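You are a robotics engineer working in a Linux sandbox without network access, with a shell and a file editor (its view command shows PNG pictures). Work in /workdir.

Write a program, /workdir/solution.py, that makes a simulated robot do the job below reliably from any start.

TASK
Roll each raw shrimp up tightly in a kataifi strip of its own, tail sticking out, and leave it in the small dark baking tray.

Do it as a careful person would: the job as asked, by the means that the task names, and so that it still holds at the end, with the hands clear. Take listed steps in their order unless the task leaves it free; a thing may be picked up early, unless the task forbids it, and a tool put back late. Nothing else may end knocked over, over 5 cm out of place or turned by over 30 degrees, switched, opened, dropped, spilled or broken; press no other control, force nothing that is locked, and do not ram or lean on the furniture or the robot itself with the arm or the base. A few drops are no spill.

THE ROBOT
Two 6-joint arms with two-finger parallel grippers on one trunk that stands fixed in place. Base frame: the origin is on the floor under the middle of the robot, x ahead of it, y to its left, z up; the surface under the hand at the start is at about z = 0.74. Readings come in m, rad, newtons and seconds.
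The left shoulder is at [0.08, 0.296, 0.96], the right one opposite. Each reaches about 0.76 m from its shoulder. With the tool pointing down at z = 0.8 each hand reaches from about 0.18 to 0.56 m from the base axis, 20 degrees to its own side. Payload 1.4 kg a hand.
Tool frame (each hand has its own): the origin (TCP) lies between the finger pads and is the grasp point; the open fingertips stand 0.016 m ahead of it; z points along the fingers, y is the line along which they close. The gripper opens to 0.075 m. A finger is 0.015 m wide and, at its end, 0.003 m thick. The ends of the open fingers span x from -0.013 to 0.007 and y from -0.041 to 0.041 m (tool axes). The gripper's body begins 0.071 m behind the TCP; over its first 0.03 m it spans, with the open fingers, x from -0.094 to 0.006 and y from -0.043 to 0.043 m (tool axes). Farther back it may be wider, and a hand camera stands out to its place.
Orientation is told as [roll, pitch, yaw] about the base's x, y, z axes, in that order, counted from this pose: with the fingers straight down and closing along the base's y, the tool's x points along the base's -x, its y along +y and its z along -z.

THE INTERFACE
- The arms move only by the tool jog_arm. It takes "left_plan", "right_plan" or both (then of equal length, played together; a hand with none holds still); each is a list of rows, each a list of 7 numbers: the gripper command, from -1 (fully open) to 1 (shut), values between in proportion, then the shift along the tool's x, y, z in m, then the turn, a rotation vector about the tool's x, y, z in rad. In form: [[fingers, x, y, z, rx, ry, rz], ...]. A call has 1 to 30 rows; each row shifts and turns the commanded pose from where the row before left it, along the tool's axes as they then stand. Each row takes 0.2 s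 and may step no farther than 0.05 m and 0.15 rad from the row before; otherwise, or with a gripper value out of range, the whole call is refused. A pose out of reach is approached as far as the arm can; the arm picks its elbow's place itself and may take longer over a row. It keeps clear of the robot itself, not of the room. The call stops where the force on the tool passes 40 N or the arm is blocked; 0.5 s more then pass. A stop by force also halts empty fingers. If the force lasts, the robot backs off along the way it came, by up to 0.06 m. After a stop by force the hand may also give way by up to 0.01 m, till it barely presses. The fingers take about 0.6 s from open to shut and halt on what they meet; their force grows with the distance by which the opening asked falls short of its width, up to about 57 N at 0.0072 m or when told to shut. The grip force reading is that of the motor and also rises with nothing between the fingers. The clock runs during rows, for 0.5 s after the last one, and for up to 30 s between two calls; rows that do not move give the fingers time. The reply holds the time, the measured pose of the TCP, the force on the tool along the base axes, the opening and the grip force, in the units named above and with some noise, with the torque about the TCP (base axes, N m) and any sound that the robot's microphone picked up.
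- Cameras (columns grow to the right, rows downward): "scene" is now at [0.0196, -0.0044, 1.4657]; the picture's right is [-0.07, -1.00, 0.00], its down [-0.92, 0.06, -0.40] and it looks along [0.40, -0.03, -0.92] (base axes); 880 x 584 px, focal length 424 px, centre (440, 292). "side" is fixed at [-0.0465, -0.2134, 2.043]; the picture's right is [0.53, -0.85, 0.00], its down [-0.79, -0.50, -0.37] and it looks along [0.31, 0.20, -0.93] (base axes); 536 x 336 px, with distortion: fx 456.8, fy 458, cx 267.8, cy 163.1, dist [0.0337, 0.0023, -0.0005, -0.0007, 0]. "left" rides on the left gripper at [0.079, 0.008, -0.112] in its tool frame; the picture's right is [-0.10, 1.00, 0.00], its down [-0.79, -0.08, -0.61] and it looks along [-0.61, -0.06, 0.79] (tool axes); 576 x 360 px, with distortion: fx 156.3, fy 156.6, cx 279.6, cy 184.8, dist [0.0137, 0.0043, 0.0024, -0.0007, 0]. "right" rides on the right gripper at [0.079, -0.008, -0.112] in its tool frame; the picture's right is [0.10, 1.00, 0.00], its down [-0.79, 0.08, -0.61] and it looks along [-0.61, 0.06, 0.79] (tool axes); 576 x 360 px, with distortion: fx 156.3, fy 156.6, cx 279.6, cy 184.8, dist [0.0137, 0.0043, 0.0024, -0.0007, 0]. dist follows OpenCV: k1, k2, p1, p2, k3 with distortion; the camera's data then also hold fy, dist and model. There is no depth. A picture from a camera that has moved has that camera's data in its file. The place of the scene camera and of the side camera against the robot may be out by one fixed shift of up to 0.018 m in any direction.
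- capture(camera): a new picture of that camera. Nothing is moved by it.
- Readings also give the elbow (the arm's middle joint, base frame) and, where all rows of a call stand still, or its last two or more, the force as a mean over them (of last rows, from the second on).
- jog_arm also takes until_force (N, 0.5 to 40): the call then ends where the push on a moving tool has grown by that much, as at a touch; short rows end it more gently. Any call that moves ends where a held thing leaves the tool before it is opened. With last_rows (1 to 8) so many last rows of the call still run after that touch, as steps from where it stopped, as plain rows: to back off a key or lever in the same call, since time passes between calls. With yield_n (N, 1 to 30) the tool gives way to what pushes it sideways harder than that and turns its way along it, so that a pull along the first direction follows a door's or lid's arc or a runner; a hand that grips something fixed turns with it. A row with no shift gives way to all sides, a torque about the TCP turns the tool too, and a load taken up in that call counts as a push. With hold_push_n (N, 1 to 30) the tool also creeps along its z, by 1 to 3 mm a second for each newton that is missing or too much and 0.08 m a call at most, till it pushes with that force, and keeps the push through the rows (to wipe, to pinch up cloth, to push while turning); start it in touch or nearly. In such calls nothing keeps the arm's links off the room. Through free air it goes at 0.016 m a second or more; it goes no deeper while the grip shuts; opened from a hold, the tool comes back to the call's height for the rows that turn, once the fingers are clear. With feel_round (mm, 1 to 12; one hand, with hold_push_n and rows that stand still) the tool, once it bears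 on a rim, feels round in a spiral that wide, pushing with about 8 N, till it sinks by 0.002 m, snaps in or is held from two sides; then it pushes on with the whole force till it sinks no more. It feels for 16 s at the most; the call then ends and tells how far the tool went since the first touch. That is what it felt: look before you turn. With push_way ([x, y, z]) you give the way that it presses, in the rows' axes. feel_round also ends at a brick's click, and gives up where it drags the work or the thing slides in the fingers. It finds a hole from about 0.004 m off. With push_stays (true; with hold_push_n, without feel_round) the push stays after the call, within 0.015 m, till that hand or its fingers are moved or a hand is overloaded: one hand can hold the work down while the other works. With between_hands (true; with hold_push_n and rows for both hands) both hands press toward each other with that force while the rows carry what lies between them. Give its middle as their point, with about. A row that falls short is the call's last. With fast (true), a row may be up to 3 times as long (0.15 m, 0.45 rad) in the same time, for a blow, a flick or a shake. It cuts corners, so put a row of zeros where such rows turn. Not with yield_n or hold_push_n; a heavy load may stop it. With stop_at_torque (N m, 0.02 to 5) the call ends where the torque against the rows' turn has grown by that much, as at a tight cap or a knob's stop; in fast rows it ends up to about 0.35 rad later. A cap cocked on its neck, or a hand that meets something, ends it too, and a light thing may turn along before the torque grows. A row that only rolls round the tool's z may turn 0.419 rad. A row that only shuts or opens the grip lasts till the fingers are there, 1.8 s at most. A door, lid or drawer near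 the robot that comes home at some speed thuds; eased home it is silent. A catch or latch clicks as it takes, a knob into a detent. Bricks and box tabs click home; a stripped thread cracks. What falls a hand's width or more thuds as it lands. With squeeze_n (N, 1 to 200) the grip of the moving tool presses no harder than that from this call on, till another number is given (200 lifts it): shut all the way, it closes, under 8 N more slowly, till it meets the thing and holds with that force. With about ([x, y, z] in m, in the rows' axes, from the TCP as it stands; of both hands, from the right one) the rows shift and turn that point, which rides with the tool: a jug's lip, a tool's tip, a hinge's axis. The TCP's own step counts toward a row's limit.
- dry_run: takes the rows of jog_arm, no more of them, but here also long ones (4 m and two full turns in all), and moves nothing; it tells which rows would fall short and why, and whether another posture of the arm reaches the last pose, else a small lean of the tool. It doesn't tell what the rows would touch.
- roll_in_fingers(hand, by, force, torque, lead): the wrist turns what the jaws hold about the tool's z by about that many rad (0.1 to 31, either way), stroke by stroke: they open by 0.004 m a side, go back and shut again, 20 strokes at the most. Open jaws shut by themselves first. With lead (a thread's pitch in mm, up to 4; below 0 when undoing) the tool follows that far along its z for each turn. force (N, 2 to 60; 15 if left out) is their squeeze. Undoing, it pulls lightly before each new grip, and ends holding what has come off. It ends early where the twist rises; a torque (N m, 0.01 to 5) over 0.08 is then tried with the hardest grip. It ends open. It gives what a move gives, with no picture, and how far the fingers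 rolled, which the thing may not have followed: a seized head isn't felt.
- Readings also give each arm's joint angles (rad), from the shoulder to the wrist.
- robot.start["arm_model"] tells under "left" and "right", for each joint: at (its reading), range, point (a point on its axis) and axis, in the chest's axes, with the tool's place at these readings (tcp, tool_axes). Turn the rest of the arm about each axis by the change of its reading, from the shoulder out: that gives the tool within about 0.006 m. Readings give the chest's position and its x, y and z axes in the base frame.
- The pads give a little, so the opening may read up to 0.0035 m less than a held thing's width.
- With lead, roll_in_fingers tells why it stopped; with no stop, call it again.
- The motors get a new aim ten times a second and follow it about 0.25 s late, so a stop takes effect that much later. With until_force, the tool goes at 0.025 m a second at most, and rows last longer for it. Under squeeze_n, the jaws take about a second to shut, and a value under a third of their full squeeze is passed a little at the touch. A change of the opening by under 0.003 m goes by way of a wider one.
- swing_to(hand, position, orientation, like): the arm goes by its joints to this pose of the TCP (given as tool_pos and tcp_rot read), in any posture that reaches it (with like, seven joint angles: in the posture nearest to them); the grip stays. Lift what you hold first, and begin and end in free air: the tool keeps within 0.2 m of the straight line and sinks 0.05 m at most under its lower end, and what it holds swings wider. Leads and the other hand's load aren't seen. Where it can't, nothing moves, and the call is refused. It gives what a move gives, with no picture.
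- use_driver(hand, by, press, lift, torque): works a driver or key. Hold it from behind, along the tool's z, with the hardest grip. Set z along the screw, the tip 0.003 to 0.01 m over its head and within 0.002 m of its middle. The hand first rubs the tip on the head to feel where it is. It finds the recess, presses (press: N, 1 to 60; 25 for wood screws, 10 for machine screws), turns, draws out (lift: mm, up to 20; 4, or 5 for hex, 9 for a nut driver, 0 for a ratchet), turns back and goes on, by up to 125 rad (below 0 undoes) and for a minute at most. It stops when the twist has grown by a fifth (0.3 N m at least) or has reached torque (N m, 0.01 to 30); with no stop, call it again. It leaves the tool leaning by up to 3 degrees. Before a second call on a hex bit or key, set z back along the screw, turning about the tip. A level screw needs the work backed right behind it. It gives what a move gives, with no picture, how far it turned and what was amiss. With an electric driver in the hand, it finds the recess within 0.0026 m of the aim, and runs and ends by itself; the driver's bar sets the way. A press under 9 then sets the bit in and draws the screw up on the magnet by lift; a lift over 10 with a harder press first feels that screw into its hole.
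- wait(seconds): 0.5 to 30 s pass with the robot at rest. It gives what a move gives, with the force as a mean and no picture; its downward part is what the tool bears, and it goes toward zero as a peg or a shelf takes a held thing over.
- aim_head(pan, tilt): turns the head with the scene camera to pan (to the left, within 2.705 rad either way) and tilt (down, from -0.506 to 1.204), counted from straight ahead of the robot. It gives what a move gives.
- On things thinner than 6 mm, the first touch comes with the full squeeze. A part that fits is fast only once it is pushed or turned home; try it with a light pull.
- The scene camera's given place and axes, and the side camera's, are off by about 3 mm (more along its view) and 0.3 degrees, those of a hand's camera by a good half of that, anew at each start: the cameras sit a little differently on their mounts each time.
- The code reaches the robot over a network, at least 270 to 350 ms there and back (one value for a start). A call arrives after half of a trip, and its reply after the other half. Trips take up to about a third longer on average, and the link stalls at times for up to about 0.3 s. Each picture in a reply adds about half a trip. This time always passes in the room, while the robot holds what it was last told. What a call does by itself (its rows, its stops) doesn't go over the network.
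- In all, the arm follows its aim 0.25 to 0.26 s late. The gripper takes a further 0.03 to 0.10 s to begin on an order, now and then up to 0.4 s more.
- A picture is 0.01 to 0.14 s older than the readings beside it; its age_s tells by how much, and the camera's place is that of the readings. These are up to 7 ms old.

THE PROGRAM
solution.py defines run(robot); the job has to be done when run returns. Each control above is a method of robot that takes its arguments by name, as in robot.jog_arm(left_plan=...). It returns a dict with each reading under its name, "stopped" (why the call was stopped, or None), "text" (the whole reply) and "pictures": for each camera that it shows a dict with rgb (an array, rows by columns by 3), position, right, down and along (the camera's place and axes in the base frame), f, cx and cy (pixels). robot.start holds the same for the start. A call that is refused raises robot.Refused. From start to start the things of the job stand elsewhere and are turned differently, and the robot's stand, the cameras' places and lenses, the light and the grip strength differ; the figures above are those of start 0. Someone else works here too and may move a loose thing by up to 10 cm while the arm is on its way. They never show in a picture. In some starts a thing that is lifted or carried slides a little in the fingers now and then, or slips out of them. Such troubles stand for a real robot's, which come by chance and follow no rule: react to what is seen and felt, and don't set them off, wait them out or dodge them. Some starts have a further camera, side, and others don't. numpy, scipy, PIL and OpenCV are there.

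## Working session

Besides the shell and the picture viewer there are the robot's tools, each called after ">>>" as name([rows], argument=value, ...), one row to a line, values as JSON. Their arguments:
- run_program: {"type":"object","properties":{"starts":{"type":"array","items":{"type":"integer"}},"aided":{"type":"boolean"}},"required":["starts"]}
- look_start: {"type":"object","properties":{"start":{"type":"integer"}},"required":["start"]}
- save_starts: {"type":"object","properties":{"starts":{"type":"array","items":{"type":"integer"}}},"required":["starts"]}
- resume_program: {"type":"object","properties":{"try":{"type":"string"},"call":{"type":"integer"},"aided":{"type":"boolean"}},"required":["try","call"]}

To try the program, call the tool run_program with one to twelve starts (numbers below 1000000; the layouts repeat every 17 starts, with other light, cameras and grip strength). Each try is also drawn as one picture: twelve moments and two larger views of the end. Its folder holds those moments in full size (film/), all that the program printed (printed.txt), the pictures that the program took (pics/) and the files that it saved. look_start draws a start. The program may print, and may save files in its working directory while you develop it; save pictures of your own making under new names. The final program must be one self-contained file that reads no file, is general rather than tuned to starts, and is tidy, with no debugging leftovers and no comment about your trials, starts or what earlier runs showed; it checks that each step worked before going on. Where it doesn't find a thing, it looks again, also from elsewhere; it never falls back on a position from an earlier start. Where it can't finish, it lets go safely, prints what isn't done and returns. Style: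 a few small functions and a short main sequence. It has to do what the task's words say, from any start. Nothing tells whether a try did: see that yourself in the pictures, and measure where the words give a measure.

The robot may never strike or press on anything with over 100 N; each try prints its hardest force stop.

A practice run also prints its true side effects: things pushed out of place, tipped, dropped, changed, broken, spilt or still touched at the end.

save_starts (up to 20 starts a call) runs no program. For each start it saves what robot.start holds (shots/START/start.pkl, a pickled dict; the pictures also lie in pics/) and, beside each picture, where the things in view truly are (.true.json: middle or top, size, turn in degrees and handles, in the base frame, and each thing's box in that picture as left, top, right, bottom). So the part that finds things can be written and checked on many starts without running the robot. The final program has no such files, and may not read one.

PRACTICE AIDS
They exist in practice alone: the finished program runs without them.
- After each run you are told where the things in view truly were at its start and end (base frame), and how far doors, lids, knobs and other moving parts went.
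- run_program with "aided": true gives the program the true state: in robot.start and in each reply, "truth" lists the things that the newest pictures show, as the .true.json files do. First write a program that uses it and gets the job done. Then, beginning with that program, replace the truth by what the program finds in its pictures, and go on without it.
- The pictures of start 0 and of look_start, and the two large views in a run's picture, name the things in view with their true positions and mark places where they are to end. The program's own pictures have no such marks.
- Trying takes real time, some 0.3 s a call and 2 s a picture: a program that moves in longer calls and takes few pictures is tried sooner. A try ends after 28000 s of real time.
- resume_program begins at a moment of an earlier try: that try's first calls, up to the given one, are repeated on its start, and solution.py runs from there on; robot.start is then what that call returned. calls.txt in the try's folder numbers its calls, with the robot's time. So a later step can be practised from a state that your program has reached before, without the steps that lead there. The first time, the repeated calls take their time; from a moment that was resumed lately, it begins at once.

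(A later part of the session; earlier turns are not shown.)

>>> run_program(starts=[12,15,11,0,3,4,13,14], aided=true)

```text
start 12: the program ran to its end; ended at 215 s after 107 calls; force stops 0; side effects: none; picture: runs/015_start12/film.png
truly, at the start (base frame, m): small dark baking tray top [0.44, -0.185, 0.744], turned -90.0 degrees; buttered kataifi strip middle [0.413, 0.173, 0.763], its own corners [[0.298, 0.193, 0.761], [0.297, 0.153, 0.761], [0.528, 0.155, 0.763], [0.529, 0.191, 0.763]], 100% lying open; buttered kataifi strip middle [0.412, 0.043, 0.763], its own corners [[0.296, 0.063, 0.761], [0.298, 0.026, 0.761], [0.525, 0.023, 0.763], [0.528, 0.062, 0.763]], 100% lying open; straightened raw shrimp middle [0.524, 0.391, 0.75], turned -124.0 degrees; straightened raw shrimp middle [0.39, 0.378, 0.755], turned -96.0 degrees; blue shrimp dish middle [0.356, 0.381, 0.746], turned -92.0 degrees; pastry board middle [0.443, 0.108, 0.751], turned -91.0 degrees; small dark baking tray middle [0.44, -0.185, 0.747], turned -90.0 degrees; recipe leaflet middle [0.704, 0.091, 0.873], turned -90.0 degrees
truly, at the end (base frame, m): small dark baking tray top [0.44, -0.185, 0.744], turned -90.0 degrees; buttered kataifi strip middle [0.395, 0.164, 0.768], its own corners [[0.341, 0.17, 0.766], [0.353, 0.131, 0.765], [0.495, 0.157, 0.763], [0.492, 0.193, 0.763]], 79% lying open; buttered kataifi strip middle [0.412, 0.043, 0.763], its own corners [[0.296, 0.063, 0.761], [0.298, 0.026, 0.761], [0.525, 0.023, 0.763], [0.528, 0.062, 0.763]], 100% lying open; straightened raw shrimp middle [0.524, 0.391, 0.75], turned -124.0 degrees; straightened raw shrimp middle [0.35, 0.182, 0.777], turned -88.0 degrees; pastry board middle [0.443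, 0.108, 0.751], turned -91.0 degrees; blue shrimp dish middle [0.356, 0.381, 0.746], turned -92.0 degrees; recipe leaflet middle [0.704, 0.091, 0.873], turned -90.0 degrees; small dark baking tray middle [0.44, -0.185, 0.747], turned -90.0 degrees

start 15: the program ran to its end; ended at 235 s after 115 calls; force stops 0; side effects: none; picture: runs/015_start15/film.png
truly, at the start (base frame, m): small dark baking tray top [0.49, -0.285, 0.744], turned -90.0 degrees; buttered kataifi strip middle [0.424, 0.05, 0.763], its own corners [[0.308, 0.066, 0.761], [0.309, 0.026, 0.761], [0.54, 0.036, 0.763], [0.539, 0.072, 0.763]], 100% lying open; buttered kataifi strip middle [0.427, -0.08, 0.763], its own corners [[0.311, -0.064, 0.761], [0.314, -0.101, 0.761], [0.541, -0.095, 0.763], [0.543, -0.056, 0.763]], 100% lying open; straightened raw shrimp middle [0.409, 0.26, 0.755], turned 48.0 degrees; straightened raw shrimp middle [0.615, 0.235, 0.75], turned 66.0 degrees; pastry board middle [0.457, -0.014, 0.751], turned -88.0 degrees; blue shrimp dish middle [0.437, 0.282, 0.746], turned -107.0 degrees; small dark baking tray middle [0.49, -0.285, 0.747], turned -90.0 degrees; recipe leaflet middle [0.759, 0.0, 0.873], turned -90.0 degrees
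truly, at the end (base frame, m): small dark baking tray top [0.49, -0.285, 0.744], turned -90.0 degrees; buttered kataifi strip middle [0.428, 0.049, 0.768], its own corners [[0.394, 0.063, 0.766], [0.402, 0.024, 0.769], [0.527, 0.036, 0.763], [0.526, 0.072, 0.763]], 81% lying open; buttered kataifi strip middle [0.427, -0.08, 0.763], its own corners [[0.311, -0.064, 0.761], [0.314, -0.101, 0.761], [0.541, -0.095, 0.763], [0.543, -0.056, 0.763]], 100% lying open; straightened raw shrimp middle [0.379, 0.068, 0.775], turned -87.0 degrees; straightened raw shrimp middle [0.615, 0.235, 0.75], turned 66.0 degrees; pastry board middle [0.456, -0.014, 0.751], turned -88.0 degrees; blue shrimp dish middle [0.437, 0.282, 0.746], turned -107.0 degrees; recipe leaflet middle [0.759, 0.0, 0.873], turned -90.0 degrees; small dark baking tray middle [0.49, -0.285, 0.747], turned -90.0 degrees

start 11: the program ran to its end; ended at 243 s after 127 calls; force stops 0; side effects: none; picture: runs/015_start11/film.png
truly, at the start (base frame, m): small dark baking tray top [0.44, -0.335, 0.744], turned -90.0 degrees; buttered kataifi strip middle [0.388, -0.001, 0.763], its own corners [[0.272, -0.003, 0.761], [0.279, -0.042, 0.761], [0.505, 0.002, 0.763], [0.499, 0.038, 0.763]], 100% lying open; buttered kataifi strip middle [0.411, -0.129, 0.763], its own corners [[0.294, -0.131, 0.761], [0.303, -0.167, 0.761], [0.526, -0.127, 0.763], [0.522, -0.089, 0.763]], 100% lying open; straightened raw shrimp middle [0.29, 0.175, 0.75], turned -66.0 degrees; straightened raw shrimp middle [0.424, 0.272, 0.755], turned 19.0 degrees; pastry board middle [0.43, -0.06, 0.751], turned -80.0 degrees; blue shrimp dish middle [0.443, 0.225, 0.746], turned -90.0 degrees; small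 dark baking tray middle [0.44, -0.335, 0.747], turned -90.0 degrees; recipe leaflet middle [0.71, -0.05, 0.873], turned -91.0 degrees
truly, at the end (base frame, m): small dark baking tray top [0.44, -0.335, 0.744], turned -90.0 degrees; buttered kataifi strip middle [0.389, -0.001, 0.763], its own corners [[0.274, -0.001, 0.757], [0.28, -0.041, 0.759], [0.506, 0.002, 0.763], [0.499, 0.038, 0.763]], 100% lying open; buttered kataifi strip middle [0.411, -0.129, 0.763], its own corners [[0.294, -0.131, 0.761], [0.303, -0.167, 0.761], [0.526, -0.127, 0.763], [0.522, -0.089, 0.763]], 100% lying open; straightened raw shrimp middle [0.36, -0.001, 0.775], turned -80.0 degrees; straightened raw shrimp middle [0.424, 0.272, 0.755], turned 19.0 degrees; pastry board middle [0.43, -0.06, 0.751], turned -80.0 degrees; blue shrimp dish middle [0.443, 0.225, 0.746], turned -90.0 degrees; small dark baking tray middle [0.44, -0.335, 0.747], turned -90.0 degrees; recipe leaflet middle [0.71, -0.05, 0.873], turned -91.0 degrees

start 0: the program ran to its end; ended at 226 s after 114 calls; force stops 0; side effects: none; picture: runs/015_start0/film.png
truly, at the start (base frame, m): small dark baking tray top [0.34, -0.235, 0.744], turned -90.0 degrees; buttered kataifi strip middle [0.333, 0.093, 0.763], its own corners [[0.219, 0.114, 0.761], [0.218, 0.074, 0.761], [0.449, 0.074, 0.763], [0.449, 0.109, 0.763]], 100% lying open; buttered kataifi strip middle [0.331, -0.037, 0.763], its own corners [[0.216, -0.017, 0.761], [0.217, -0.054, 0.761], [0.445, -0.058, 0.763], [0.448, -0.019, 0.763]], 100% lying open; straightened raw shrimp middle [0.297, 0.328, 0.755], turned -34.0 degrees; straightened raw shrimp middle [0.473, 0.328, 0.75], turned -76.0 degrees; pastry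 board middle [0.363, 0.027, 0.751], turned -91.0 degrees; blue shrimp dish middle [0.289, 0.304, 0.746], turned -83.0 degrees; small dark baking tray middle [0.34, -0.235, 0.747], turned -90.0 degrees; recipe leaflet middle [0.612, 0.05, 0.873], turned -89.0 degrees
truly, at the end (base frame, m): small dark baking tray top [0.34, -0.235, 0.744], turned -90.0 degrees; buttered kataifi strip middle [0.319, 0.094, 0.768], its own corners [[0.22, 0.114, 0.761], [0.219, 0.074, 0.761], [0.353, 0.073, 0.766], [0.339, 0.106, 0.766]], 79% lying open; buttered kataifi strip middle [0.331, -0.037, 0.763], its own corners [[0.216, -0.017, 0.761], [0.217, -0.054, 0.761], [0.445, -0.058, 0.763], [0.448, -0.019, 0.763]], 100% lying open; straightened raw shrimp middle [0.368, 0.121, 0.775], turned -91.0 degrees; straightened raw shrimp middle [0.473, 0.328, 0.75], turned -76.0 degrees; pastry board middle [0.363, 0.027, 0.751], turned -91.0 degrees; blue shrimp dish middle [0.289, 0.304, 0.746], turned -83.0 degrees; recipe leaflet middle [0.612, 0.05, 0.873], turned -89.0 degrees; small dark baking tray middle [0.34, -0.235, 0.747], turned -90.0 degrees; sealed dough carton middle [0.6, -0.328, 0.765], turned -94.0 degrees

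start 3: the program ran to its end; ended at 198 s after 129 calls; force stops 0; side effects: none; picture: runs/015_start3/film.png
truly, at the start (base frame, m): small dark baking tray top [0.39, -0.235, 0.744], turned -90.0 degrees; buttered kataifi strip middle [0.331, 0.101, 0.763], its own corners [[0.218, 0.131, 0.761], [0.214, 0.091, 0.761], [0.445, 0.074, 0.763], [0.448, 0.109, 0.763]], 100% lying open; buttered kataifi strip middle [0.319, -0.028, 0.763], its own corners [[0.206, 0.001, 0.761], [0.204, -0.036, 0.761], [0.431, -0.057, 0.763], [0.437, -0.018, 0.763]], 100% lying open; straightened raw shrimp middle [0.261, 0.316, 0.755], turned 139.0 degrees; straightened raw shrimp middle [0.376, 0.314, 0.755], turned 96.0 degrees; pastry board middle [0.356, 0.033, 0.751], turned -95.0 degrees; blue shrimp dish middle [0.304, 0.334, 0.746], turned -88.0 degrees; small dark baking tray middle [0.39, -0.235, 0.747], turned -90.0 degrees; recipe leaflet middle [0.666, 0.046, 0.873], turned -91.0 degrees
truly, at the end (base frame, m): small dark baking tray top [0.39, -0.235, 0.744], turned -90.0 degrees; buttered kataifi strip middle [0.329, 0.102, 0.764], its own corners [[0.218, 0.131, 0.761], [0.214, 0.091, 0.761], [0.424, 0.074, 0.768], [0.425, 0.108, 0.772]], 100% lying open; buttered kataifi strip middle [0.319, -0.028, 0.763], its own corners [[0.206, 0.001, 0.761], [0.204, -0.036, 0.761], [0.431, -0.057, 0.763], [0.437, -0.018, 0.763]], 100% lying open; straightened raw shrimp middle [0.263, 0.319, 0.755], turned 133.0 degrees; straightened raw shrimp middle [0.376, 0.314, 0.755], turned 96.0 degrees; small dark baking tray middle [0.39, -0.235, 0.747], turned -90.0 degrees; pastry board middle [0.356, 0.033, 0.751], turned -95.0 degrees; blue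 shrimp dish middle [0.304, 0.334, 0.746], turned -88.0 degrees; sealed dough carton middle [0.65, -0.328, 0.765], turned -94.0 degrees

start 4: the program ran to its end; ended at 212 s after 106 calls; force stops 0; side effects: none; picture: runs/015_start4/film.png
truly, at the start (base frame, m): small dark baking tray top [0.39, -0.285, 0.744], turned -90.0 degrees; buttered kataifi strip middle [0.345, 0.072, 0.763], its own corners [[0.231, 0.097, 0.761], [0.229, 0.057, 0.761], [0.459, 0.049, 0.763], [0.461, 0.085, 0.763]], 100% lying open; buttered kataifi strip middle [0.338, -0.058, 0.763], its own corners [[0.224, -0.033, 0.761], [0.224, -0.071, 0.761], [0.451, -0.082, 0.763], [0.455, -0.043, 0.763]], 100% lying open; straightened raw shrimp middle [0.513, 0.231, 0.75], turned 90.0 degrees; straightened raw shrimp middle [0.391, 0.283, 0.755], turned -66.0 degrees; pastry board middle [0.372, 0.005, 0.751], turned -93.0 degrees; blue shrimp dish middle [0.383, 0.312, 0.746], turned -96.0 degrees; small dark baking tray middle [0.39, -0.285, 0.747], turned -90.0 degrees; recipe leaflet middle [0.655, 0.033, 0.873], turned -91.0 degrees
truly, at the end (base frame, m): small dark baking tray top [0.39, -0.285, 0.744], turned -90.0 degrees; buttered kataifi strip middle [0.336, 0.075, 0.767], its own corners [[0.234, 0.097, 0.763], [0.232, 0.057, 0.762], [0.382, 0.058, 0.766], [0.37, 0.091, 0.769]], 85% lying open; buttered kataifi strip middle [0.338, -0.058, 0.763], its own corners [[0.224, -0.033, 0.761], [0.224, -0.07, 0.761], [0.451, -0.082, 0.763], [0.455, -0.043, 0.763]], 100% lying open; straightened raw shrimp middle [0.513, 0.231, 0.75], turned 90.0 degrees; straightened raw shrimp middle [0.39, 0.098, 0.774], turned -92.0 degrees; pastry board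 middle [0.373, 0.005, 0.751], turned -93.0 degrees; blue shrimp dish middle [0.383, 0.312, 0.746], turned -96.0 degrees; recipe leaflet middle [0.655, 0.033, 0.873], turned -91.0 degrees; small dark baking tray middle [0.39, -0.285, 0.747], turned -90.0 degrees

start 13: the program ran to its end; ended at 205 s after 105 calls; force stops 0; side effects: none; picture: runs/015_start13/film.png
truly, at the start (base frame, m): small dark baking tray top [0.39, -0.185, 0.744], turned -90.0 degrees; buttered kataifi strip middle [0.36, 0.178, 0.763], its own corners [[0.245, 0.201, 0.761], [0.244, 0.161, 0.761], [0.475, 0.157, 0.763], [0.476, 0.192, 0.763]], 100% lying open; buttered kataifi strip middle [0.355, 0.048, 0.763], its own corners [[0.24, 0.071, 0.761], [0.241, 0.034, 0.761], [0.468, 0.025, 0.763], [0.472, 0.064, 0.763]], 100% lying open; straightened raw shrimp middle [0.335, 0.368, 0.756], turned -42.0 degrees; straightened raw shrimp middle [0.426, 0.38, 0.755], turned -85.0 degrees; pastry board middle [0.388, 0.112, 0.751], turned -92.0 degrees; blue shrimp dish middle [0.392, 0.376, 0.746], turned -81.0 degrees; small dark baking tray middle [0.39, -0.185, 0.747], turned -90.0 degrees; recipe leaflet middle [0.65, 0.107, 0.873], turned -88.0 degrees
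truly, at the end (base frame, m): small dark baking tray top [0.39, -0.185, 0.744], turned -90.0 degrees; buttered kataifi strip middle [0.357, 0.179, 0.768], its own corners [[0.257, 0.204, 0.763], [0.254, 0.164, 0.763], [0.399, 0.156, 0.786], [0.407, 0.189, 0.794]], 84% lying open; buttered kataifi strip middle [0.36, 0.049, 0.763], its own corners [[0.246, 0.074, 0.761], [0.246, 0.036, 0.761], [0.473, 0.025, 0.763], [0.477, 0.063, 0.763]], 100% lying open; straightened raw shrimp middle [0.406, 0.189, 0.775], turned -85.0 degrees; straightened raw shrimp middle [0.425, 0.38, 0.755], turned -85.0 degrees; pastry board middle [0.395, 0.111, 0.751], turned -93.0 degrees; blue shrimp dish middle [0.392, 0.376, 0.746], turned -81.0 degrees; recipe leaflet middle [0.65, 0.107, 0.873], turned -88.0 degrees; small dark baking tray middle [0.39, -0.185, 0.747], turned -90.0 degrees; sealed dough carton middle [0.65, -0.278, 0.765], turned -94.0 degrees

start 14: the program ran to its end; ended at 246 s after 120 calls; force stops 0; side effects: none; picture: runs/015_start14/film.png
truly, at the start (base frame, m): small dark baking tray top [0.39, -0.335, 0.744], turned -90.0 degrees; buttered kataifi strip middle [0.327, 0.032, 0.763], its own corners [[0.211, 0.043, 0.761], [0.213, 0.003, 0.761], [0.443, 0.023, 0.763], [0.441, 0.059, 0.763]], 100% lying open; buttered kataifi strip middle [0.336, -0.097, 0.763], its own corners [[0.219, -0.087, 0.761], [0.224, -0.124, 0.761], [0.451, -0.108, 0.763], [0.45, -0.069, 0.763]], 100% lying open; straightened raw shrimp middle [0.348, 0.24, 0.756], turned -36.0 degrees; straightened raw shrimp middle [0.47, 0.279, 0.755], turned 113.0 degrees; pastry board middle [0.362, -0.03, 0.751], turned -86.0 degrees; small dark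 baking tray middle [0.39, -0.335, 0.747], turned -90.0 degrees; blue shrimp dish middle [0.416, 0.266, 0.746], turned -117.0 degrees; recipe leaflet middle [0.653, 0.016, 0.873], turned -88.0 degrees; sealed dough carton middle [0.65, -0.428, 0.765], turned -94.0 degrees
truly, at the end (base frame, m): small dark baking tray top [0.39, -0.335, 0.744], turned -90.0 degrees; buttered kataifi strip middle [0.302, 0.031, 0.765], its own corners [[0.21, 0.043, 0.761], [0.213, 0.003, 0.761], [0.306, 0.019, 0.766], [0.311, 0.04, 0.778]], 73% lying open; buttered kataifi strip middle [0.336, -0.097, 0.763], its own corners [[0.219, -0.087, 0.761], [0.224, -0.124, 0.761], [0.451, -0.108, 0.763], [0.45, -0.069, 0.763]], 100% lying open; straightened raw shrimp middle [0.345, 0.232, 0.756], turned -24.0 degrees; straightened raw shrimp middle [0.471, 0.279, 0.755], turned 113.0 degrees; pastry board middle [0.362, -0.03, 0.751], turned -86.0 degrees; blue shrimp dish middle [0.417, 0.266, 0.746], turned -117.0 degrees; small dark baking tray middle [0.39, -0.335, 0.747], turned -90.0 degrees; recipe leaflet middle [0.653, 0.016, 0.873], turned -88.0 degrees
```

```bash
cd /workdir; for n in 12 15 11 0 3 4 13 14; do echo "== $n"; tail -n +$([ $n = 12 ] && echo 1 || echo 2) runs/015_start$n/log.txt | cut -c1-170 | sed -E 's/ +/ /g; s/\[ /[/g; s/ends.*//'; done
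```

```text
== 12
/workdir/runs/015_start12 ['log.txt', '.link', 'solution.py', 'printed.txt', 'pics'] True
cal left [186, 108, 152, 155] [-0.5 -0.2 0.1 -2.1 -0.1 0.7] [-2.9 3.9 -0.8] touch 3.9 F 14
variant 12 -30 35 -1 0.3 3 65
pick 0 0 10
1 laid t55 w34.3 e [0.9 -0.6 -0.1] F [3 -1 -2] shr [65 4 13] y4 t1 
2 raised t65 w24.4 e [1.1 -1.6 -0.7] F [0 0 0] shr [65 4 13] y4 t1 
3 shut t69 w3.4 e [1.2 0.1 -0.1] F [-1 0 3] shr [65 4 13] y4 t1 
f w12 e0,0 F-2 s65 h13 t1 a270 r24 L166
-29..29 g w25 e1,-1 F0 s64 h13 t0 a288 r18 L166 | t w25 e3,-1 F0 s76 h17 t46 a349 r14 L155 | o w39 e1,-1 F0 s67 h13 t3 a305 r14 L163
-29..29 g w25 e2,-1 F1 s68 h13 t3 a308 r13 L162 | t w25 e3,-1 F1 s78 h17 t51 a9 r14 L150 | o w39 e5,-2 F1 s75 h15 t38 a352 r13 L152
-29..29 g w25 e3,1 F0 s78 h15 t47 a1 r13 L150 | t w25 e3,0 F2 s88 h16 t94 a67 r13 L133 | o w39 e13,-6 F0 s75 h15 t47 a11 r13 L147
-29..29 g w24 e4,1 F2 s79 h16 t55 a19 r13 L143 | t w25 e3,0 F0 s86 h16 t102 a81 r12 L130 | o w39 e12,-4 F1 s68 h15 t47 a12 r12 L147
-29..29 g w24 e2,0 F1 s72 h15 t51 a17 r13 L143 | t w25 e3,1 F2 s80 h16 t98 a80 r11 L129 | o w39 e5,-1 F0 s64 h15 t48 a15 r12 L145
-29..29 g w24 e4,3 F2 s69 h16 t56 a18 r12 L140 | t w24 e2,2 F1 s74 h16 t103 a85 r12 L127 | o w39 e0,2 F0 s57 h15 t47 a14 r12 L144
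-29..32 g w24 e1,1 F2 s59 h15 t49 a13 r12 L142 | t w25 e2,1 F0 s67 h16 t98 a81 r10 L129 | o w39 e14,-5 F1 s53 h15 t49 a18 r12 L143
== 15
cal left [177, 109, 153, 160] [-0.2 0.1 0.3 2.8 2.8 -0.1] [-3.7 0.8 2.5] touch 3.8 F 9
variant 15 -25 30 0 1 -1 65
pick 0 0 10
1 laid t62 w33.9 e [-0.7 0.2 0.5] F [3 -4 -2] shr [71 3 13] y0 t0 
2 relaid t76 w34.5 e [0.2 -0.7 -0. ] F [1 0 -2] shr [69 3 13] y0 t1 
3 raised t85 w24.4 e [1.1 -2.5 0.2] F [0 -2 -3] shr [69 3 13] y0 t1 
4 shut t89 w2.0 e [1.9 -1.5 1.7] F [1 0 3] shr [69 3 13] y0 t1 
f w12 e-1,1 F-0 s70 h13 t3 a286 r28 L160
-25..23 g w25 e1,-0 F0 s70 h13 t2 a289 r27 L161 | t w25 e1,2 F0 s83 h18 t41 a323 r20 L147 | o w39 e0,2 F-0 s76 h12 t1 a291 r19 L154
-25..23 g w25 e1,-0 F0 s77 h13 t1 a294 r19 L154 | t w25 e-1,1 F1 s87 h16 t39 a330 r16 L143 | o w39 e0,-1 F-0 s77 h13 t9 a296 r17 L153
-25..23 g w25 e3,2 F1 s80 h12 t7 a292 r16 L151 | t w25 e0,2 F2 s88 h15 t36 a325 r16 L142 | o w39 e2,-0 F0 s78 h13 t6 a292 r19 L153
-25..23 g w25 e2,2 F1 s79 h13 t4 a294 r19 L151 | t w25 e3,2 F4 s84 h15 t34 a325 r16 L144 | o w39 e-2,0 F0 s77 h13 t11 a292 r19 L152
-25..26 g w25 e3,1 F1 s79 h13 t9 a294 r18 L149 | t w25 e3,1 F3 s83 h16 t32 a329 r16 L143 | o w39 e16,-6 F-0 s75 h13 t11 a293 r19 L151
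-25..26 g w25 e3,1 F2 s77 h13 t7 a294 r19 L149 | t w25 e1,0 F5 s80 h15 t32 a323 r16 L142 | o w39 e13,-5 F0 s73 h13 t6 a295 r19 L149
-25..26 g w25 e2,1 F0 s75 h13 t5 a296 r18 L147 | t w25 e3,2 F3 s80 h17 t36 a332 r16 L139 | o w39 e10,-4 F1 s72 h13 t11 a293 r19 L147
== 11
cal left [116, 111, 157, 160] [-0.5 0.2 0.3 2.8 -0.6 -1.3] [0.7 1.5 -0.4] touch 3.7 F 11
variant 11 -25 30 0 0.3 3 65
pick 0 0 10
1 laid t55 w33.8 e [0.1 1.5 0.3] F [4 -3 0] shr [64 4 13] y2 t0 
STOP left None ["left hand out of reach, approached as far as the arm can: row 4 (row 4: the arm would meet the robot's body; short by 0.005 m and 0.0 rad)"]
STOP left None ["left hand out of reach, approached as far as the arm can: row 3 (row 3: the arm would meet the robot's body; short by 0.004 m and 0.0 rad)"]
2 raised t62 w23.6 e [0. 0. 0.] F [0 2 2] shr [64 4 13] y2 t0 
3 shut t66 w0.0 e [6.5 -1.3 6.8] F [0 3 1] shr [64 4 13] y2 t0 
STOP left None ["left hand out of reach, approached as far as the arm can: row 3 (row 3: the arm would meet the robot's body; short by 0.004 m and 0.0 rad)"]
4 raised t75 w23.9 e [0. 0. 0.] F [0 2 1] shr [64 4 13] y2 t0 
STOP left None ["left hand out of reach, approached as far as the arm can: row 1 (row 1: the arm would meet the robot's body; short by 0.007 m and 0.017 rad)"]
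5 shut t78 w0.0 e [0.2 0. -0.1] F [0 -1 0] shr [64 4 13] y2 t0 
STOP left None ["left hand out of reach, approached as far as the arm can: row 4 (row 4: the arm would meet the robot's body; short by 0.009 m and 0.017 rad)"]
STOP left None ["left hand out of reach, approached as far as the arm can: row 2 (row 2: the arm would meet the robot's body; short by 0.003 m and 0.0 rad)"]
6 raised t87 w23.9 e [0. 0. 0.] F [0 3 2] shr [64 4 13] y2 t0 
STOP left None ["left hand out of reach, approached as far as the arm can: row 1 (row 1: the arm would meet the robot's body; short by 0.004 m and 0.017 rad)"]
7 shut t90 w0.0 e [-0.2 -1. -0.3] F [-1 -1 0] shr [64 4 13] y2 t0 
f w12 e-5,1 F-0 s62 h13 t0 a74 r64 L169
-25..29 g w21 e1,-0 F2 s62 h13 t1 a74 r63 L168 | t w20 e-3,-0 F0 s62 h13 t55 a74 r62 L169 | o w39 e-4,0 F1 s61 h13 t49 a73 r62 L170
-25..29 g w20 e0,-1 F2 s61 h13 t50 a73 r61 L170 | t w20 e-2,-0 F0 s64 h14 t105 a73 r65 L167 | o w39 e-2,0 F1 s64 h13 t104 a74 r64 L167
-25..29 g w20 e-1,-1 F1 s62 h13 t95 a74 r63 L168 | t w20 e1,-0 F-0 s69 h13 t150 a75 r69 L162 | o w39 e-4,-1 F-2 s71 h11 t157 a77 r71 L159
-25..29 g w20 e1,-1 F0 s71 h11 t158 a78 r71 L160 | t w20 e1,-0 F1 s75 h13 t147 a77 r75 L156 | o w40 e-2,2 F2 s75 h11 t149 a78 r75 L156
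-25..29 g w21 e1,-1 F2 s76 h11 t146 a79 r76 L155 | t w21 e1,1 F1 s78 h16 t92 a75 r79 L153 | o w39 e2,0 F0 s81 h12 t78 a79 r81 L150
-25..29 g w19 e3,1 F1 s84 h12 t64 a79 r84 L147 | t w19 e-0,1 F1 s83 h14 t10 a77 r83 L148 | o w39 e-3,-1 F-0 s85 h13 t0 a78 r85 L146
-25..29 g w19 e2,-1 F0 s85 h13 t2 a78 r85 L146 | t w19 e2,0 F0 s88 h16 t56 a77 r88 L143 | o w39 e3,-1 F-1 s87 h13 t48 a79 r87 L144
== 0
cal left [174, 120, 126, 153] [-0.6 0. 0.2 0.9 -0.6 0.9] [2.5 -4.4 -1.1] touch 1.5 F 8
variant 0 -25 30 0 1 -1 65
pick 0 0 10
1 laid t56 w34.3 e [0. 0.7 -0.5] F [3 -3 -2] shr [71 -12 11] y0 t8 
2 relaid t70 w33.9 e [0.1 0.4 -0.3] F [0 0 -2] shr [68 -11 11] y0 t9 
3 down t77 w19.9 e [-2. -0.8 0.7] F [0 0 2] shr [68 -11 11] y0 t9 
4 shut t81 w1.0 e [-5.7 0.9 1.9] F [5 -2 3] shr [68 -12 11] y0 t8 
f w12 e-0,-0 F-3 s69 h12 t2 a233 r26 L162
-25..29 g w25 e-1,1 F2 s70 h12 t5 a262 r25 L161 | t w25 e-1,2 F1 s82 h12 t48 a284 r24 L149 | o w38 e1,-1 F-3 s81 h12 t42 a288 r25 L150
-25..29 g w25 e-2,-0 F1 s82 h12 t42 a288 r25 L149 | t w25 e-3,3 F-1 s92 h15 t93 a309 r18 L139 | o w39 e2,-1 F-2 s76 h13 t1 a261 r22 L155
-25..29 g w25 e-0,-2 F0 s77 h13 t1 a263 r23 L154 | t w25 e-2,1 F0 s91 h15 t45 a309 r18 L140 | o w39 e1,-1 F-2 s82 h12 t1 a288 r25 L149
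-25..29 g w25 e-1,-2 F0 s82 h12 t2 a288 r24 L150 | t w25 e2,0 F5 s91 h13 t43 a305 r16 L140 | o w39 e2,-2 F-3 s82 h13 t4 a292 r23 L149
-25..29 g w26 e1,-2 F0 s84 h13 t7 a292 r22 L146 | t w25 e1,-0 F5 s91 h14 t48 a309 r15 L139 | o w39 e1,-1 F-1 s83 h12 t4 a290 r21 L147
-25..29 g w25 e0,-2 F-0 s85 h12 t5 a288 r19 L145 | t w25 e1,-0 F4 s94 h14 t43 a319 r15 L137 | o w39 e1,-2 F-2 s82 h13 t11 a292 r22 L148
-25..29 g w26 e1,-2 F-0 s84 h12 t8 a291 r21 L146 | t w26 e2,-1 F8 s93 h14 t31 a314 r15 L137 | o w40 e1,-2 F-1 s81 h13 t14 a293 r23 L148
== 3
cal left [168, 119, 121, 151] [-0.1 0.2 0.4 4.7 1.5 -2.9] [0.9 1.6 1.6] touch 1.2 F 14
variant 3 -35 38 -3 0.3 3 65
pick 180 0 10
STOP left None ["left hand out of reach, approached as far as the arm can: row 3 (row 3: the arm would meet the robot's body; short by 0.006 m and 0.0 rad)"]
STOP left stopped in row 4 (left hand): the held thing left the tool; the commanded pose is now the measured one []
1 laid t57 w33.9 e [-4.6 -1.1 1.6] F [0 0 -3] 
2 down t64 w19.9 e [-4.7 -2.8 2.3] F [0 0 1] 
3 shut t68 w0.0 e [-9.8 -1.3 2.7] F [3 -1 1] 
4 down t77 w19.9 e [-5.2 -3.1 0.4] F [-4 4 2] 
5 shut t82 w0.0 e [-7.2 -1.6 1.4] F [2 -1 1] 
6 down t91 w19.9 e [-3.1 -2.8 0.5] F [-2 1 2] 
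7 shut t96 w0.0 e [-10.7 -1.1 0.7] F [5 -1 2] 
STOP left None ["left hand out of reach, approached as far as the arm can: row 5 (row 5: the arm would meet the robot's body; short by 0.003 m and 0.0 rad)"]
STOP left None ["left hand out of reach, approached as far as the arm can: row 2 (row 2: the arm would meet the robot's body; short by 0.007 m and 0.017 rad)"]
f w12 e0,0 F9 s215 h-7 t0 a94 r194 L16
STOP left None ["left hand out of reach, approached as far as the arm can: row 1 (row 1: the arm would meet the robot's body; short by 0.008 m and 0.087 rad)"]
STOP left None ["left hand out of reach, approached as far as the arm can: row 1 (row 1: the arm would meet the robot's body; short by 0.008 m and 0.07 rad)"]
STOP left None ["left hand out of reach, approached as far as the arm can: row 1 (row 1: the arm would meet the robot's body; short by 0.008 m and 0.052 rad)"]
STOP left None ["left hand out of reach, approached as far as the arm can: row 1 (row 1: the arm would meet the robot's body; short by 0.008 m and 0.07 rad)"]
STOP left None ["left hand out of reach, approached as far as the arm can: row 1 (row 1: the arm would meet the robot's body; short by 0.006 m and 0.035 rad)"]
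-35..38 g w0 e-0,0 F7 s215 h-7 t0 a94 r194 L16 | t w0 e0,0 F8 s215 h-7 t0 a94 r194 L16 | o w32 e0,0 F1 s215 h-7 t0 a94 r194 L16
STOP left None ["left hand out of reach, approached as far as the arm can: row 1 (row 1: the arm would meet the robot's body; short by 0.009 m and 0.087 rad)"]
STOP left None ["left hand out of reach, approached as far as the arm can: row 1 (row 1: the arm would meet the robot's body; short by 0.008 m and 0.07 rad)"]
STOP left None ["left hand out of reach, approached as far as the arm can: row 1 (row 1: the arm would meet the robot's body; short by 0.008 m and 0.052 rad)"]
STOP left None ["left hand out of reach, approached as far as the arm can: row 1 (row 1: the arm would meet the robot's body; short by 0.01 m and 0.07 rad)"]
STOP left None ["left hand out of reach, approached as far as the arm can: row 1 (row 1: the arm would meet the robot's body; short by 0.006 m and 0.035 rad)"]
-35..38 g w0 e-0,0 F6 s215 h-7 t0 a94 r194 L16 | t w0 e0,0 F7 s215 h-7 t0 a94 r194 L16 | o w32 e0,0 F7 s215 h-7 t0 a94 r194 L16
STOP left None ["left hand out of reach, approached as far as the arm can: row 1 (row 1: the arm would meet the robot's body; short by 0.008 m and 0.087 rad)"]
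STOP left None ["left hand out of reach, approached as far as the arm can: row 1 (row 1: the arm would meet the robot's body; short by 0.008 m and 0.07 rad)"]
STOP left None ["left hand out of reach, approached as far as the arm can: row 1 (row 1: the arm would meet the robot's body; short by 0.008 m and 0.07 rad)"]
STOP left None ["left hand out of reach, approached as far as the arm can: row 1 (row 1: the arm would meet the robot's body; short by 0.006 m and 0.035 rad)"]
-35..38 g w0 e-0,-0 F7 s215 h-7 t0 a94 r194 L16 | t w0 e0,0 F7 s215 h-7 t0 a94 r194 L16 | o w32 e0,0 F7 s215 h-7 t0 a94 r194 L16
STOP left None ["left hand out of reach, approached as far as the arm can: row 1 (row 1: the arm would meet the robot's body; short by 0.008 m and 0.087 rad)"]
STOP left None ["left hand out of reach, approached as far as the arm can: row 1 (row 1: the arm would meet the robot's body; short by 0.008 m and 0.07 rad)"]
STOP left None ["left hand out of reach, approached as far as the arm can: row 1 (row 1: the arm would meet the robot's body; short by 0.009 m and 0.07 rad)"]
STOP left None ["left hand out of reach, approached as far as the arm can: row 1 (row 1: the arm would meet the robot's body; short by 0.006 m and 0.035 rad)"]
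-35..38 g w0 e-0,0 F8 s215 h-7 t0 a94 r194 L16 | t w0 e0,0 F7 s215 h-7 t0 a94 r194 L16 | o w32 e0,0 F7 s215 h-7 t0 a94 r194 L16
STOP left None ["left hand out of reach, approached as far as the arm can: row 1 (row 1: the arm would meet the robot's body; short by 0.008 m and 0.087 rad)"]
STOP left None ["left hand out of reach, approached as far as the arm can: row 1 (row 1: the arm would meet the robot's body; short by 0.007 m and 0.07 rad)"]
STOP left None ["left hand out of reach, approached as far as the arm can: row 1 (row 1: the arm would meet the robot's body; short by 0.009 m and 0.07 rad)"]
STOP left None ["left hand out of reach, approached as far as the arm can: row 1 (row 1: the arm would meet the robot's body; short by 0.007 m and 0.035 rad)"]
-35..38 g w0 e0,0 F7 s215 h-7 t0 a94 r194 L16 | t w0 e0,0 F7 s215 h-7 t0 a94 r194 L16 | o w32 e0,0 F1 s215 h-7 t0 a94 r194 L16
STOP left None ["left hand out of reach, approached as far as the arm can: row 1 (row 1: the arm would meet the robot's body; short by 0.009 m and 0.087 rad)"]
STOP left None ["left hand out of reach, approached as far as the arm can: row 1 (row 1: the arm would meet the robot's body; short by 0.007 m and 0.07 rad)"]
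STOP left None ["left hand out of reach, approached as far as the arm can: row 1 (row 1: the arm would meet the robot's body; short by 0.009 m and 0.07 rad)"]
STOP left None ["left hand out of reach, approached as far as the arm can: row 1 (row 1: the arm would meet the robot's body; short by 0.005 m and 0.035 rad)"]
-35..38 g w0 e-0,0 F8 s215 h-7 t0 a94 r194 L16 | t w0 e0,0 F7 s215 h-7 t0 a94 r194 L16 | o w32 e0,0 F7 s215 h-7 t0 a94 r194 L16
STOP left None ["left hand out of reach, approached as far as the arm can: row 1 (row 1: the arm would meet the robot's body; short by 0.008 m and 0.087 rad)"]
STOP left None ["left hand out of reach, approached as far as the arm can: row 1 (row 1: the arm would meet the robot's body; short by 0.008 m and 0.07 rad)"]
STOP left None ["left hand out of reach, approached as far as the arm can: row 1 (row 1: the arm would meet the robot's body; short by 0.009 m and 0.07 rad)"]
STOP left None ["left hand out of reach, approached as far as the arm can: row 1 (row 1: the arm would meet the robot's body; short by 0.006 m and 0.035 rad)"]
-35..38 g w0 e1,0 F2 s215 h-7 t0 a94 r194 L16 | t w0 e0,0 F2 s215 h-7 t0 a94 r194 L16 | o w32 e0,0 F4 s215 h-7 t0 a94 r194 L16
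== 4
cal left [169, 119, 131, 157] [-0.3 -0.1 0.1 0.5 1.3 2.9] [-1.9 -1.4 1.2] touch 2.2 F 11
variant 4 -25 30 0 0.3 3 65
pick 0 0 10
1 laid t56 w34.6 e [1.4 1.1 0.2] F [2 -1 0] shr [66 -2 13] y2 t1 
2 down t63 w19.4 e [-2.1 -1. 1.4] F [4 -3 7] shr [66 -2 13] y2 t1 
3 shut t68 w1.5 e [-4.5 0.4 3.3] F [-2 3 3] shr [66 -2 13] y2 t1 
f w12 e1,-2 F-3 s66 h13 t1 a261 r13 L164
-22..29 g w26 e1,1 F1 s67 h12 t2 a260 r12 L163 | t w25 e3,1 F8 s75 h13 t36 a317 r12 L155 | o w39 e2,-1 F-2 s67 h13 t3 a279 r13 L163
-22..29 g w26 e0,-0 F2 s67 h12 t1 a270 r16 L163 | t w25 e4,1 F7 s77 h13 t38 a311 r12 L153 | o w39 e3,-2 F-2 s68 h13 t1 a284 r16 L161
-22..29 g w26 e1,-1 F-0 s68 h13 t2 a289 r16 L161 | t w26 e2,0 F4 s77 h14 t42 a329 r13 L152 | o w40 e2,-1 F-2 s67 h13 t1 a300 r18 L162
-22..29 g w25 e-0,0 F2 s67 h12 t1 a297 r17 L162 | t w25 e2,0 F7 s75 h13 t30 a320 r12 L155 | o w39 e2,-3 F-1 s68 h12 t1 a297 r16 L160
-22..29 g w26 e0,-2 F0 s68 h13 t1 a301 r17 L161 | t w26 e3,-0 F7 s78 h15 t35 a340 r13 L151 | o w40 e1,-2 F-2 s70 h12 t3 a300 r15 L158
-22..29 g w27 e1,-2 F-1 s70 h12 t3 a299 r15 L159 | t w26 e3,-0 F5 s78 h14 t36 a331 r11 L150 | o w40 e1,-2 F-3 s72 h12 t5 a294 r14 L156
-25..29 g w26 e1,-1 F0 s72 h13 t3 a293 r14 L157 | t w26 e1,0 F9 s80 h15 t36 a336 r11 L147 | o w40 e-0,-2 F-2 s71 h12 t6 a296 r15 L156
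== 13
cal left [189, 118, 144, 162] [-0.8 -0.2 0.2 -6.8 -0.3 0.5] [0.1 -1.7 -2.3] touch 5.0 F 12
variant 13 -35 38 -3 1 -1 65
pick 0 0 10
1 laid t52 w33.7 e [1.4 1.2 1. ] F [4 -1 -1] shr [62 1 13] y0 t0 
2 down t59 w19.8 e [-0.8 -0.2 1.4] F [5 -2 6] shr [62 1 13] y0 t0 
3 shut t64 w1.8 e [-5.3 0.7 2.9] F [6 -1 4] shr [62 1 13] y0 t0 
f w12 e-1,-0 F-2 s61 h13 t0 a249 r19 L170
-20..38 g w25 e2,-0 F1 s63 h13 t2 a234 r17 L168 | t w24 e0,1 F5 s75 h13 t45 a283 r15 L155 | o w39 e2,-2 F-0 s72 h14 t34 a278 r18 L159
-20..38 g w24 e2,-2 F-1 s74 h13 t37 a279 r16 L157 | t w24 e-2,0 F4 s85 h14 t85 a320 r14 L146 | o w39 e2,-2 F-2 s79 h13 t46 a302 r16 L151
-23..38 g w24 e1,-0 F1 s82 h12 t52 a300 r14 L149 | t w24 e-4,0 F4 s90 h15 t91 a341 r11 L140 | o w39 e1,-4 F-1 s82 h13 t43 a304 r14 L149
-23..38 g w25 e2,-2 F1 s84 h13 t47 a304 r14 L147 | t w24 e-2,-0 F20 s85 h14 t95 a337 r12 L140 | o w39 e0,-4 F-2 s76 h12 t53 a299 r14 L149
STOP left None ['left hand out of reach, approached as far as the arm can: row 12 (row 12: joint 4 at its end (1 is at the shoulder); short by 0.003 m and 0.0 rad)']
-23..38 g w24 e3,-3 F1 s79 h13 t61 a306 r15 L146 | t w24 e-2,-0 F12 s81 h16 t105 a351 r12 L137 | o w39 e-1,-3 F-1 s61 h13 t1 a265 r16 L157
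STOP left None ['left hand out of reach, approached as far as the arm can: row 12 (row 12: joint 4 at its end (1 is at the shoulder); short by 0.008 m and 0.017 rad)']
-20..38 g w23 e-2,-4 F1 s59 h14 t48 a177 r14 L159 | t w23 e-4,0 F4 s62 h14 t10 a242 r15 L155 | o w39 e0,-4 F-2 s60 h13 t1 a230 r15 L158
STOP left None ['left hand out of reach, approached as far as the arm can: row 12 (row 12: joint 4 at its end (1 is at the shoulder); short by 0.008 m and 0.017 rad)']
-20..38 g w20 e-1,-5 F3 s57 h12 t111 a150 r17 L161 | t w20 e-3,-3 F4 s63 h13 t53 a207 r17 L156 | o w39 e1,-5 F-2 s68 h13 t62 a197 r16 L152
== 14
cal left [174, 119, 120, 152] [-0.6 0.1 0.3 -1.2 0.9 1.2] [1.8 3.4 -1.5] touch 5.8 F 10
variant 14 -25 35 -1 0.6 1 72
pick 0 0 10
1 laid t55 w34.0 e [0.8 0.3 -0.7] F [1 -1 -2] 
2 relaid t70 w34.0 e [0.6 0.1 -0.8] F [1 0 -2] 
3 relaid t86 w34.0 e [0.7 0.5 -2.1] F [2 -1 -2] 
4 down t92 w20.0 e [-0.9 0.4 -0.4] F [3 -2 4] 
5 shut t97 w3.0 e [-1.8 2.1 1.3] F [5 -2 3] 
f w13 e1,-1 F-3 s66 h-6 t5 a243 r37 L165
-25..35 g w3 e2,-2 F0 s66 h-6 t5 a244 r38 L165 | t w2 e0,-1 F0 s66 h-6 t5 a242 r37 L165 | o w39 e0,-1 F-2 s66 h-6 t5 a248 r42 L165
-25..35 g w0 e-1,-0 F0 s66 h-6 t5 a248 r42 L165 | t w0 e1,-2 F-1 s66 h-6 t5 a248 r42 L165 | o w39 e0,-0 F-1 s66 h-6 t5 a251 r48 L165
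-25..35 g w0 e1,-3 F-1 s66 h-6 t5 a251 r48 L165 | t w0 e2,-2 F-1 s66 h-6 t5 a251 r48 L165 | o w39 e-0,-1 F-1 s66 h-6 t5 a253 r55 L165
-25..35 g w0 e-1,-1 F-0 s66 h-6 t5 a253 r55 L165 | t w0 e2,-2 F0 s66 h-6 t5 a253 r55 L165 | o w39 e1,-2 F-3 s66 h-6 t5 a254 r60 L165
-25..35 g w0 e2,-2 F-1 s66 h-6 t5 a254 r60 L165 | t w0 e2,-3 F2 s66 h-6 t5 a254 r60 L165 | o w39 e1,-2 F-3 s66 h-6 t5 a255 r61 L165
-25..35 g w0 e-1,-1 F0 s66 h-6 t5 a255 r61 L165 | t w0 e3,-4 F0 s66 h-6 t5 a255 r61 L165 | o w39 e1,-2 F-2 s66 h-6 t5 a257 r70 L165
-25..35 g w0 e1,-1 F-1 s66 h-6 t5 a257 r70 L165 | t w0 e1,-2 F2 s66 h-6 t5 a257 r70 L165 | o w39 e1,-1 F-2 s66 h-6 t5 a257 r70 L165
```

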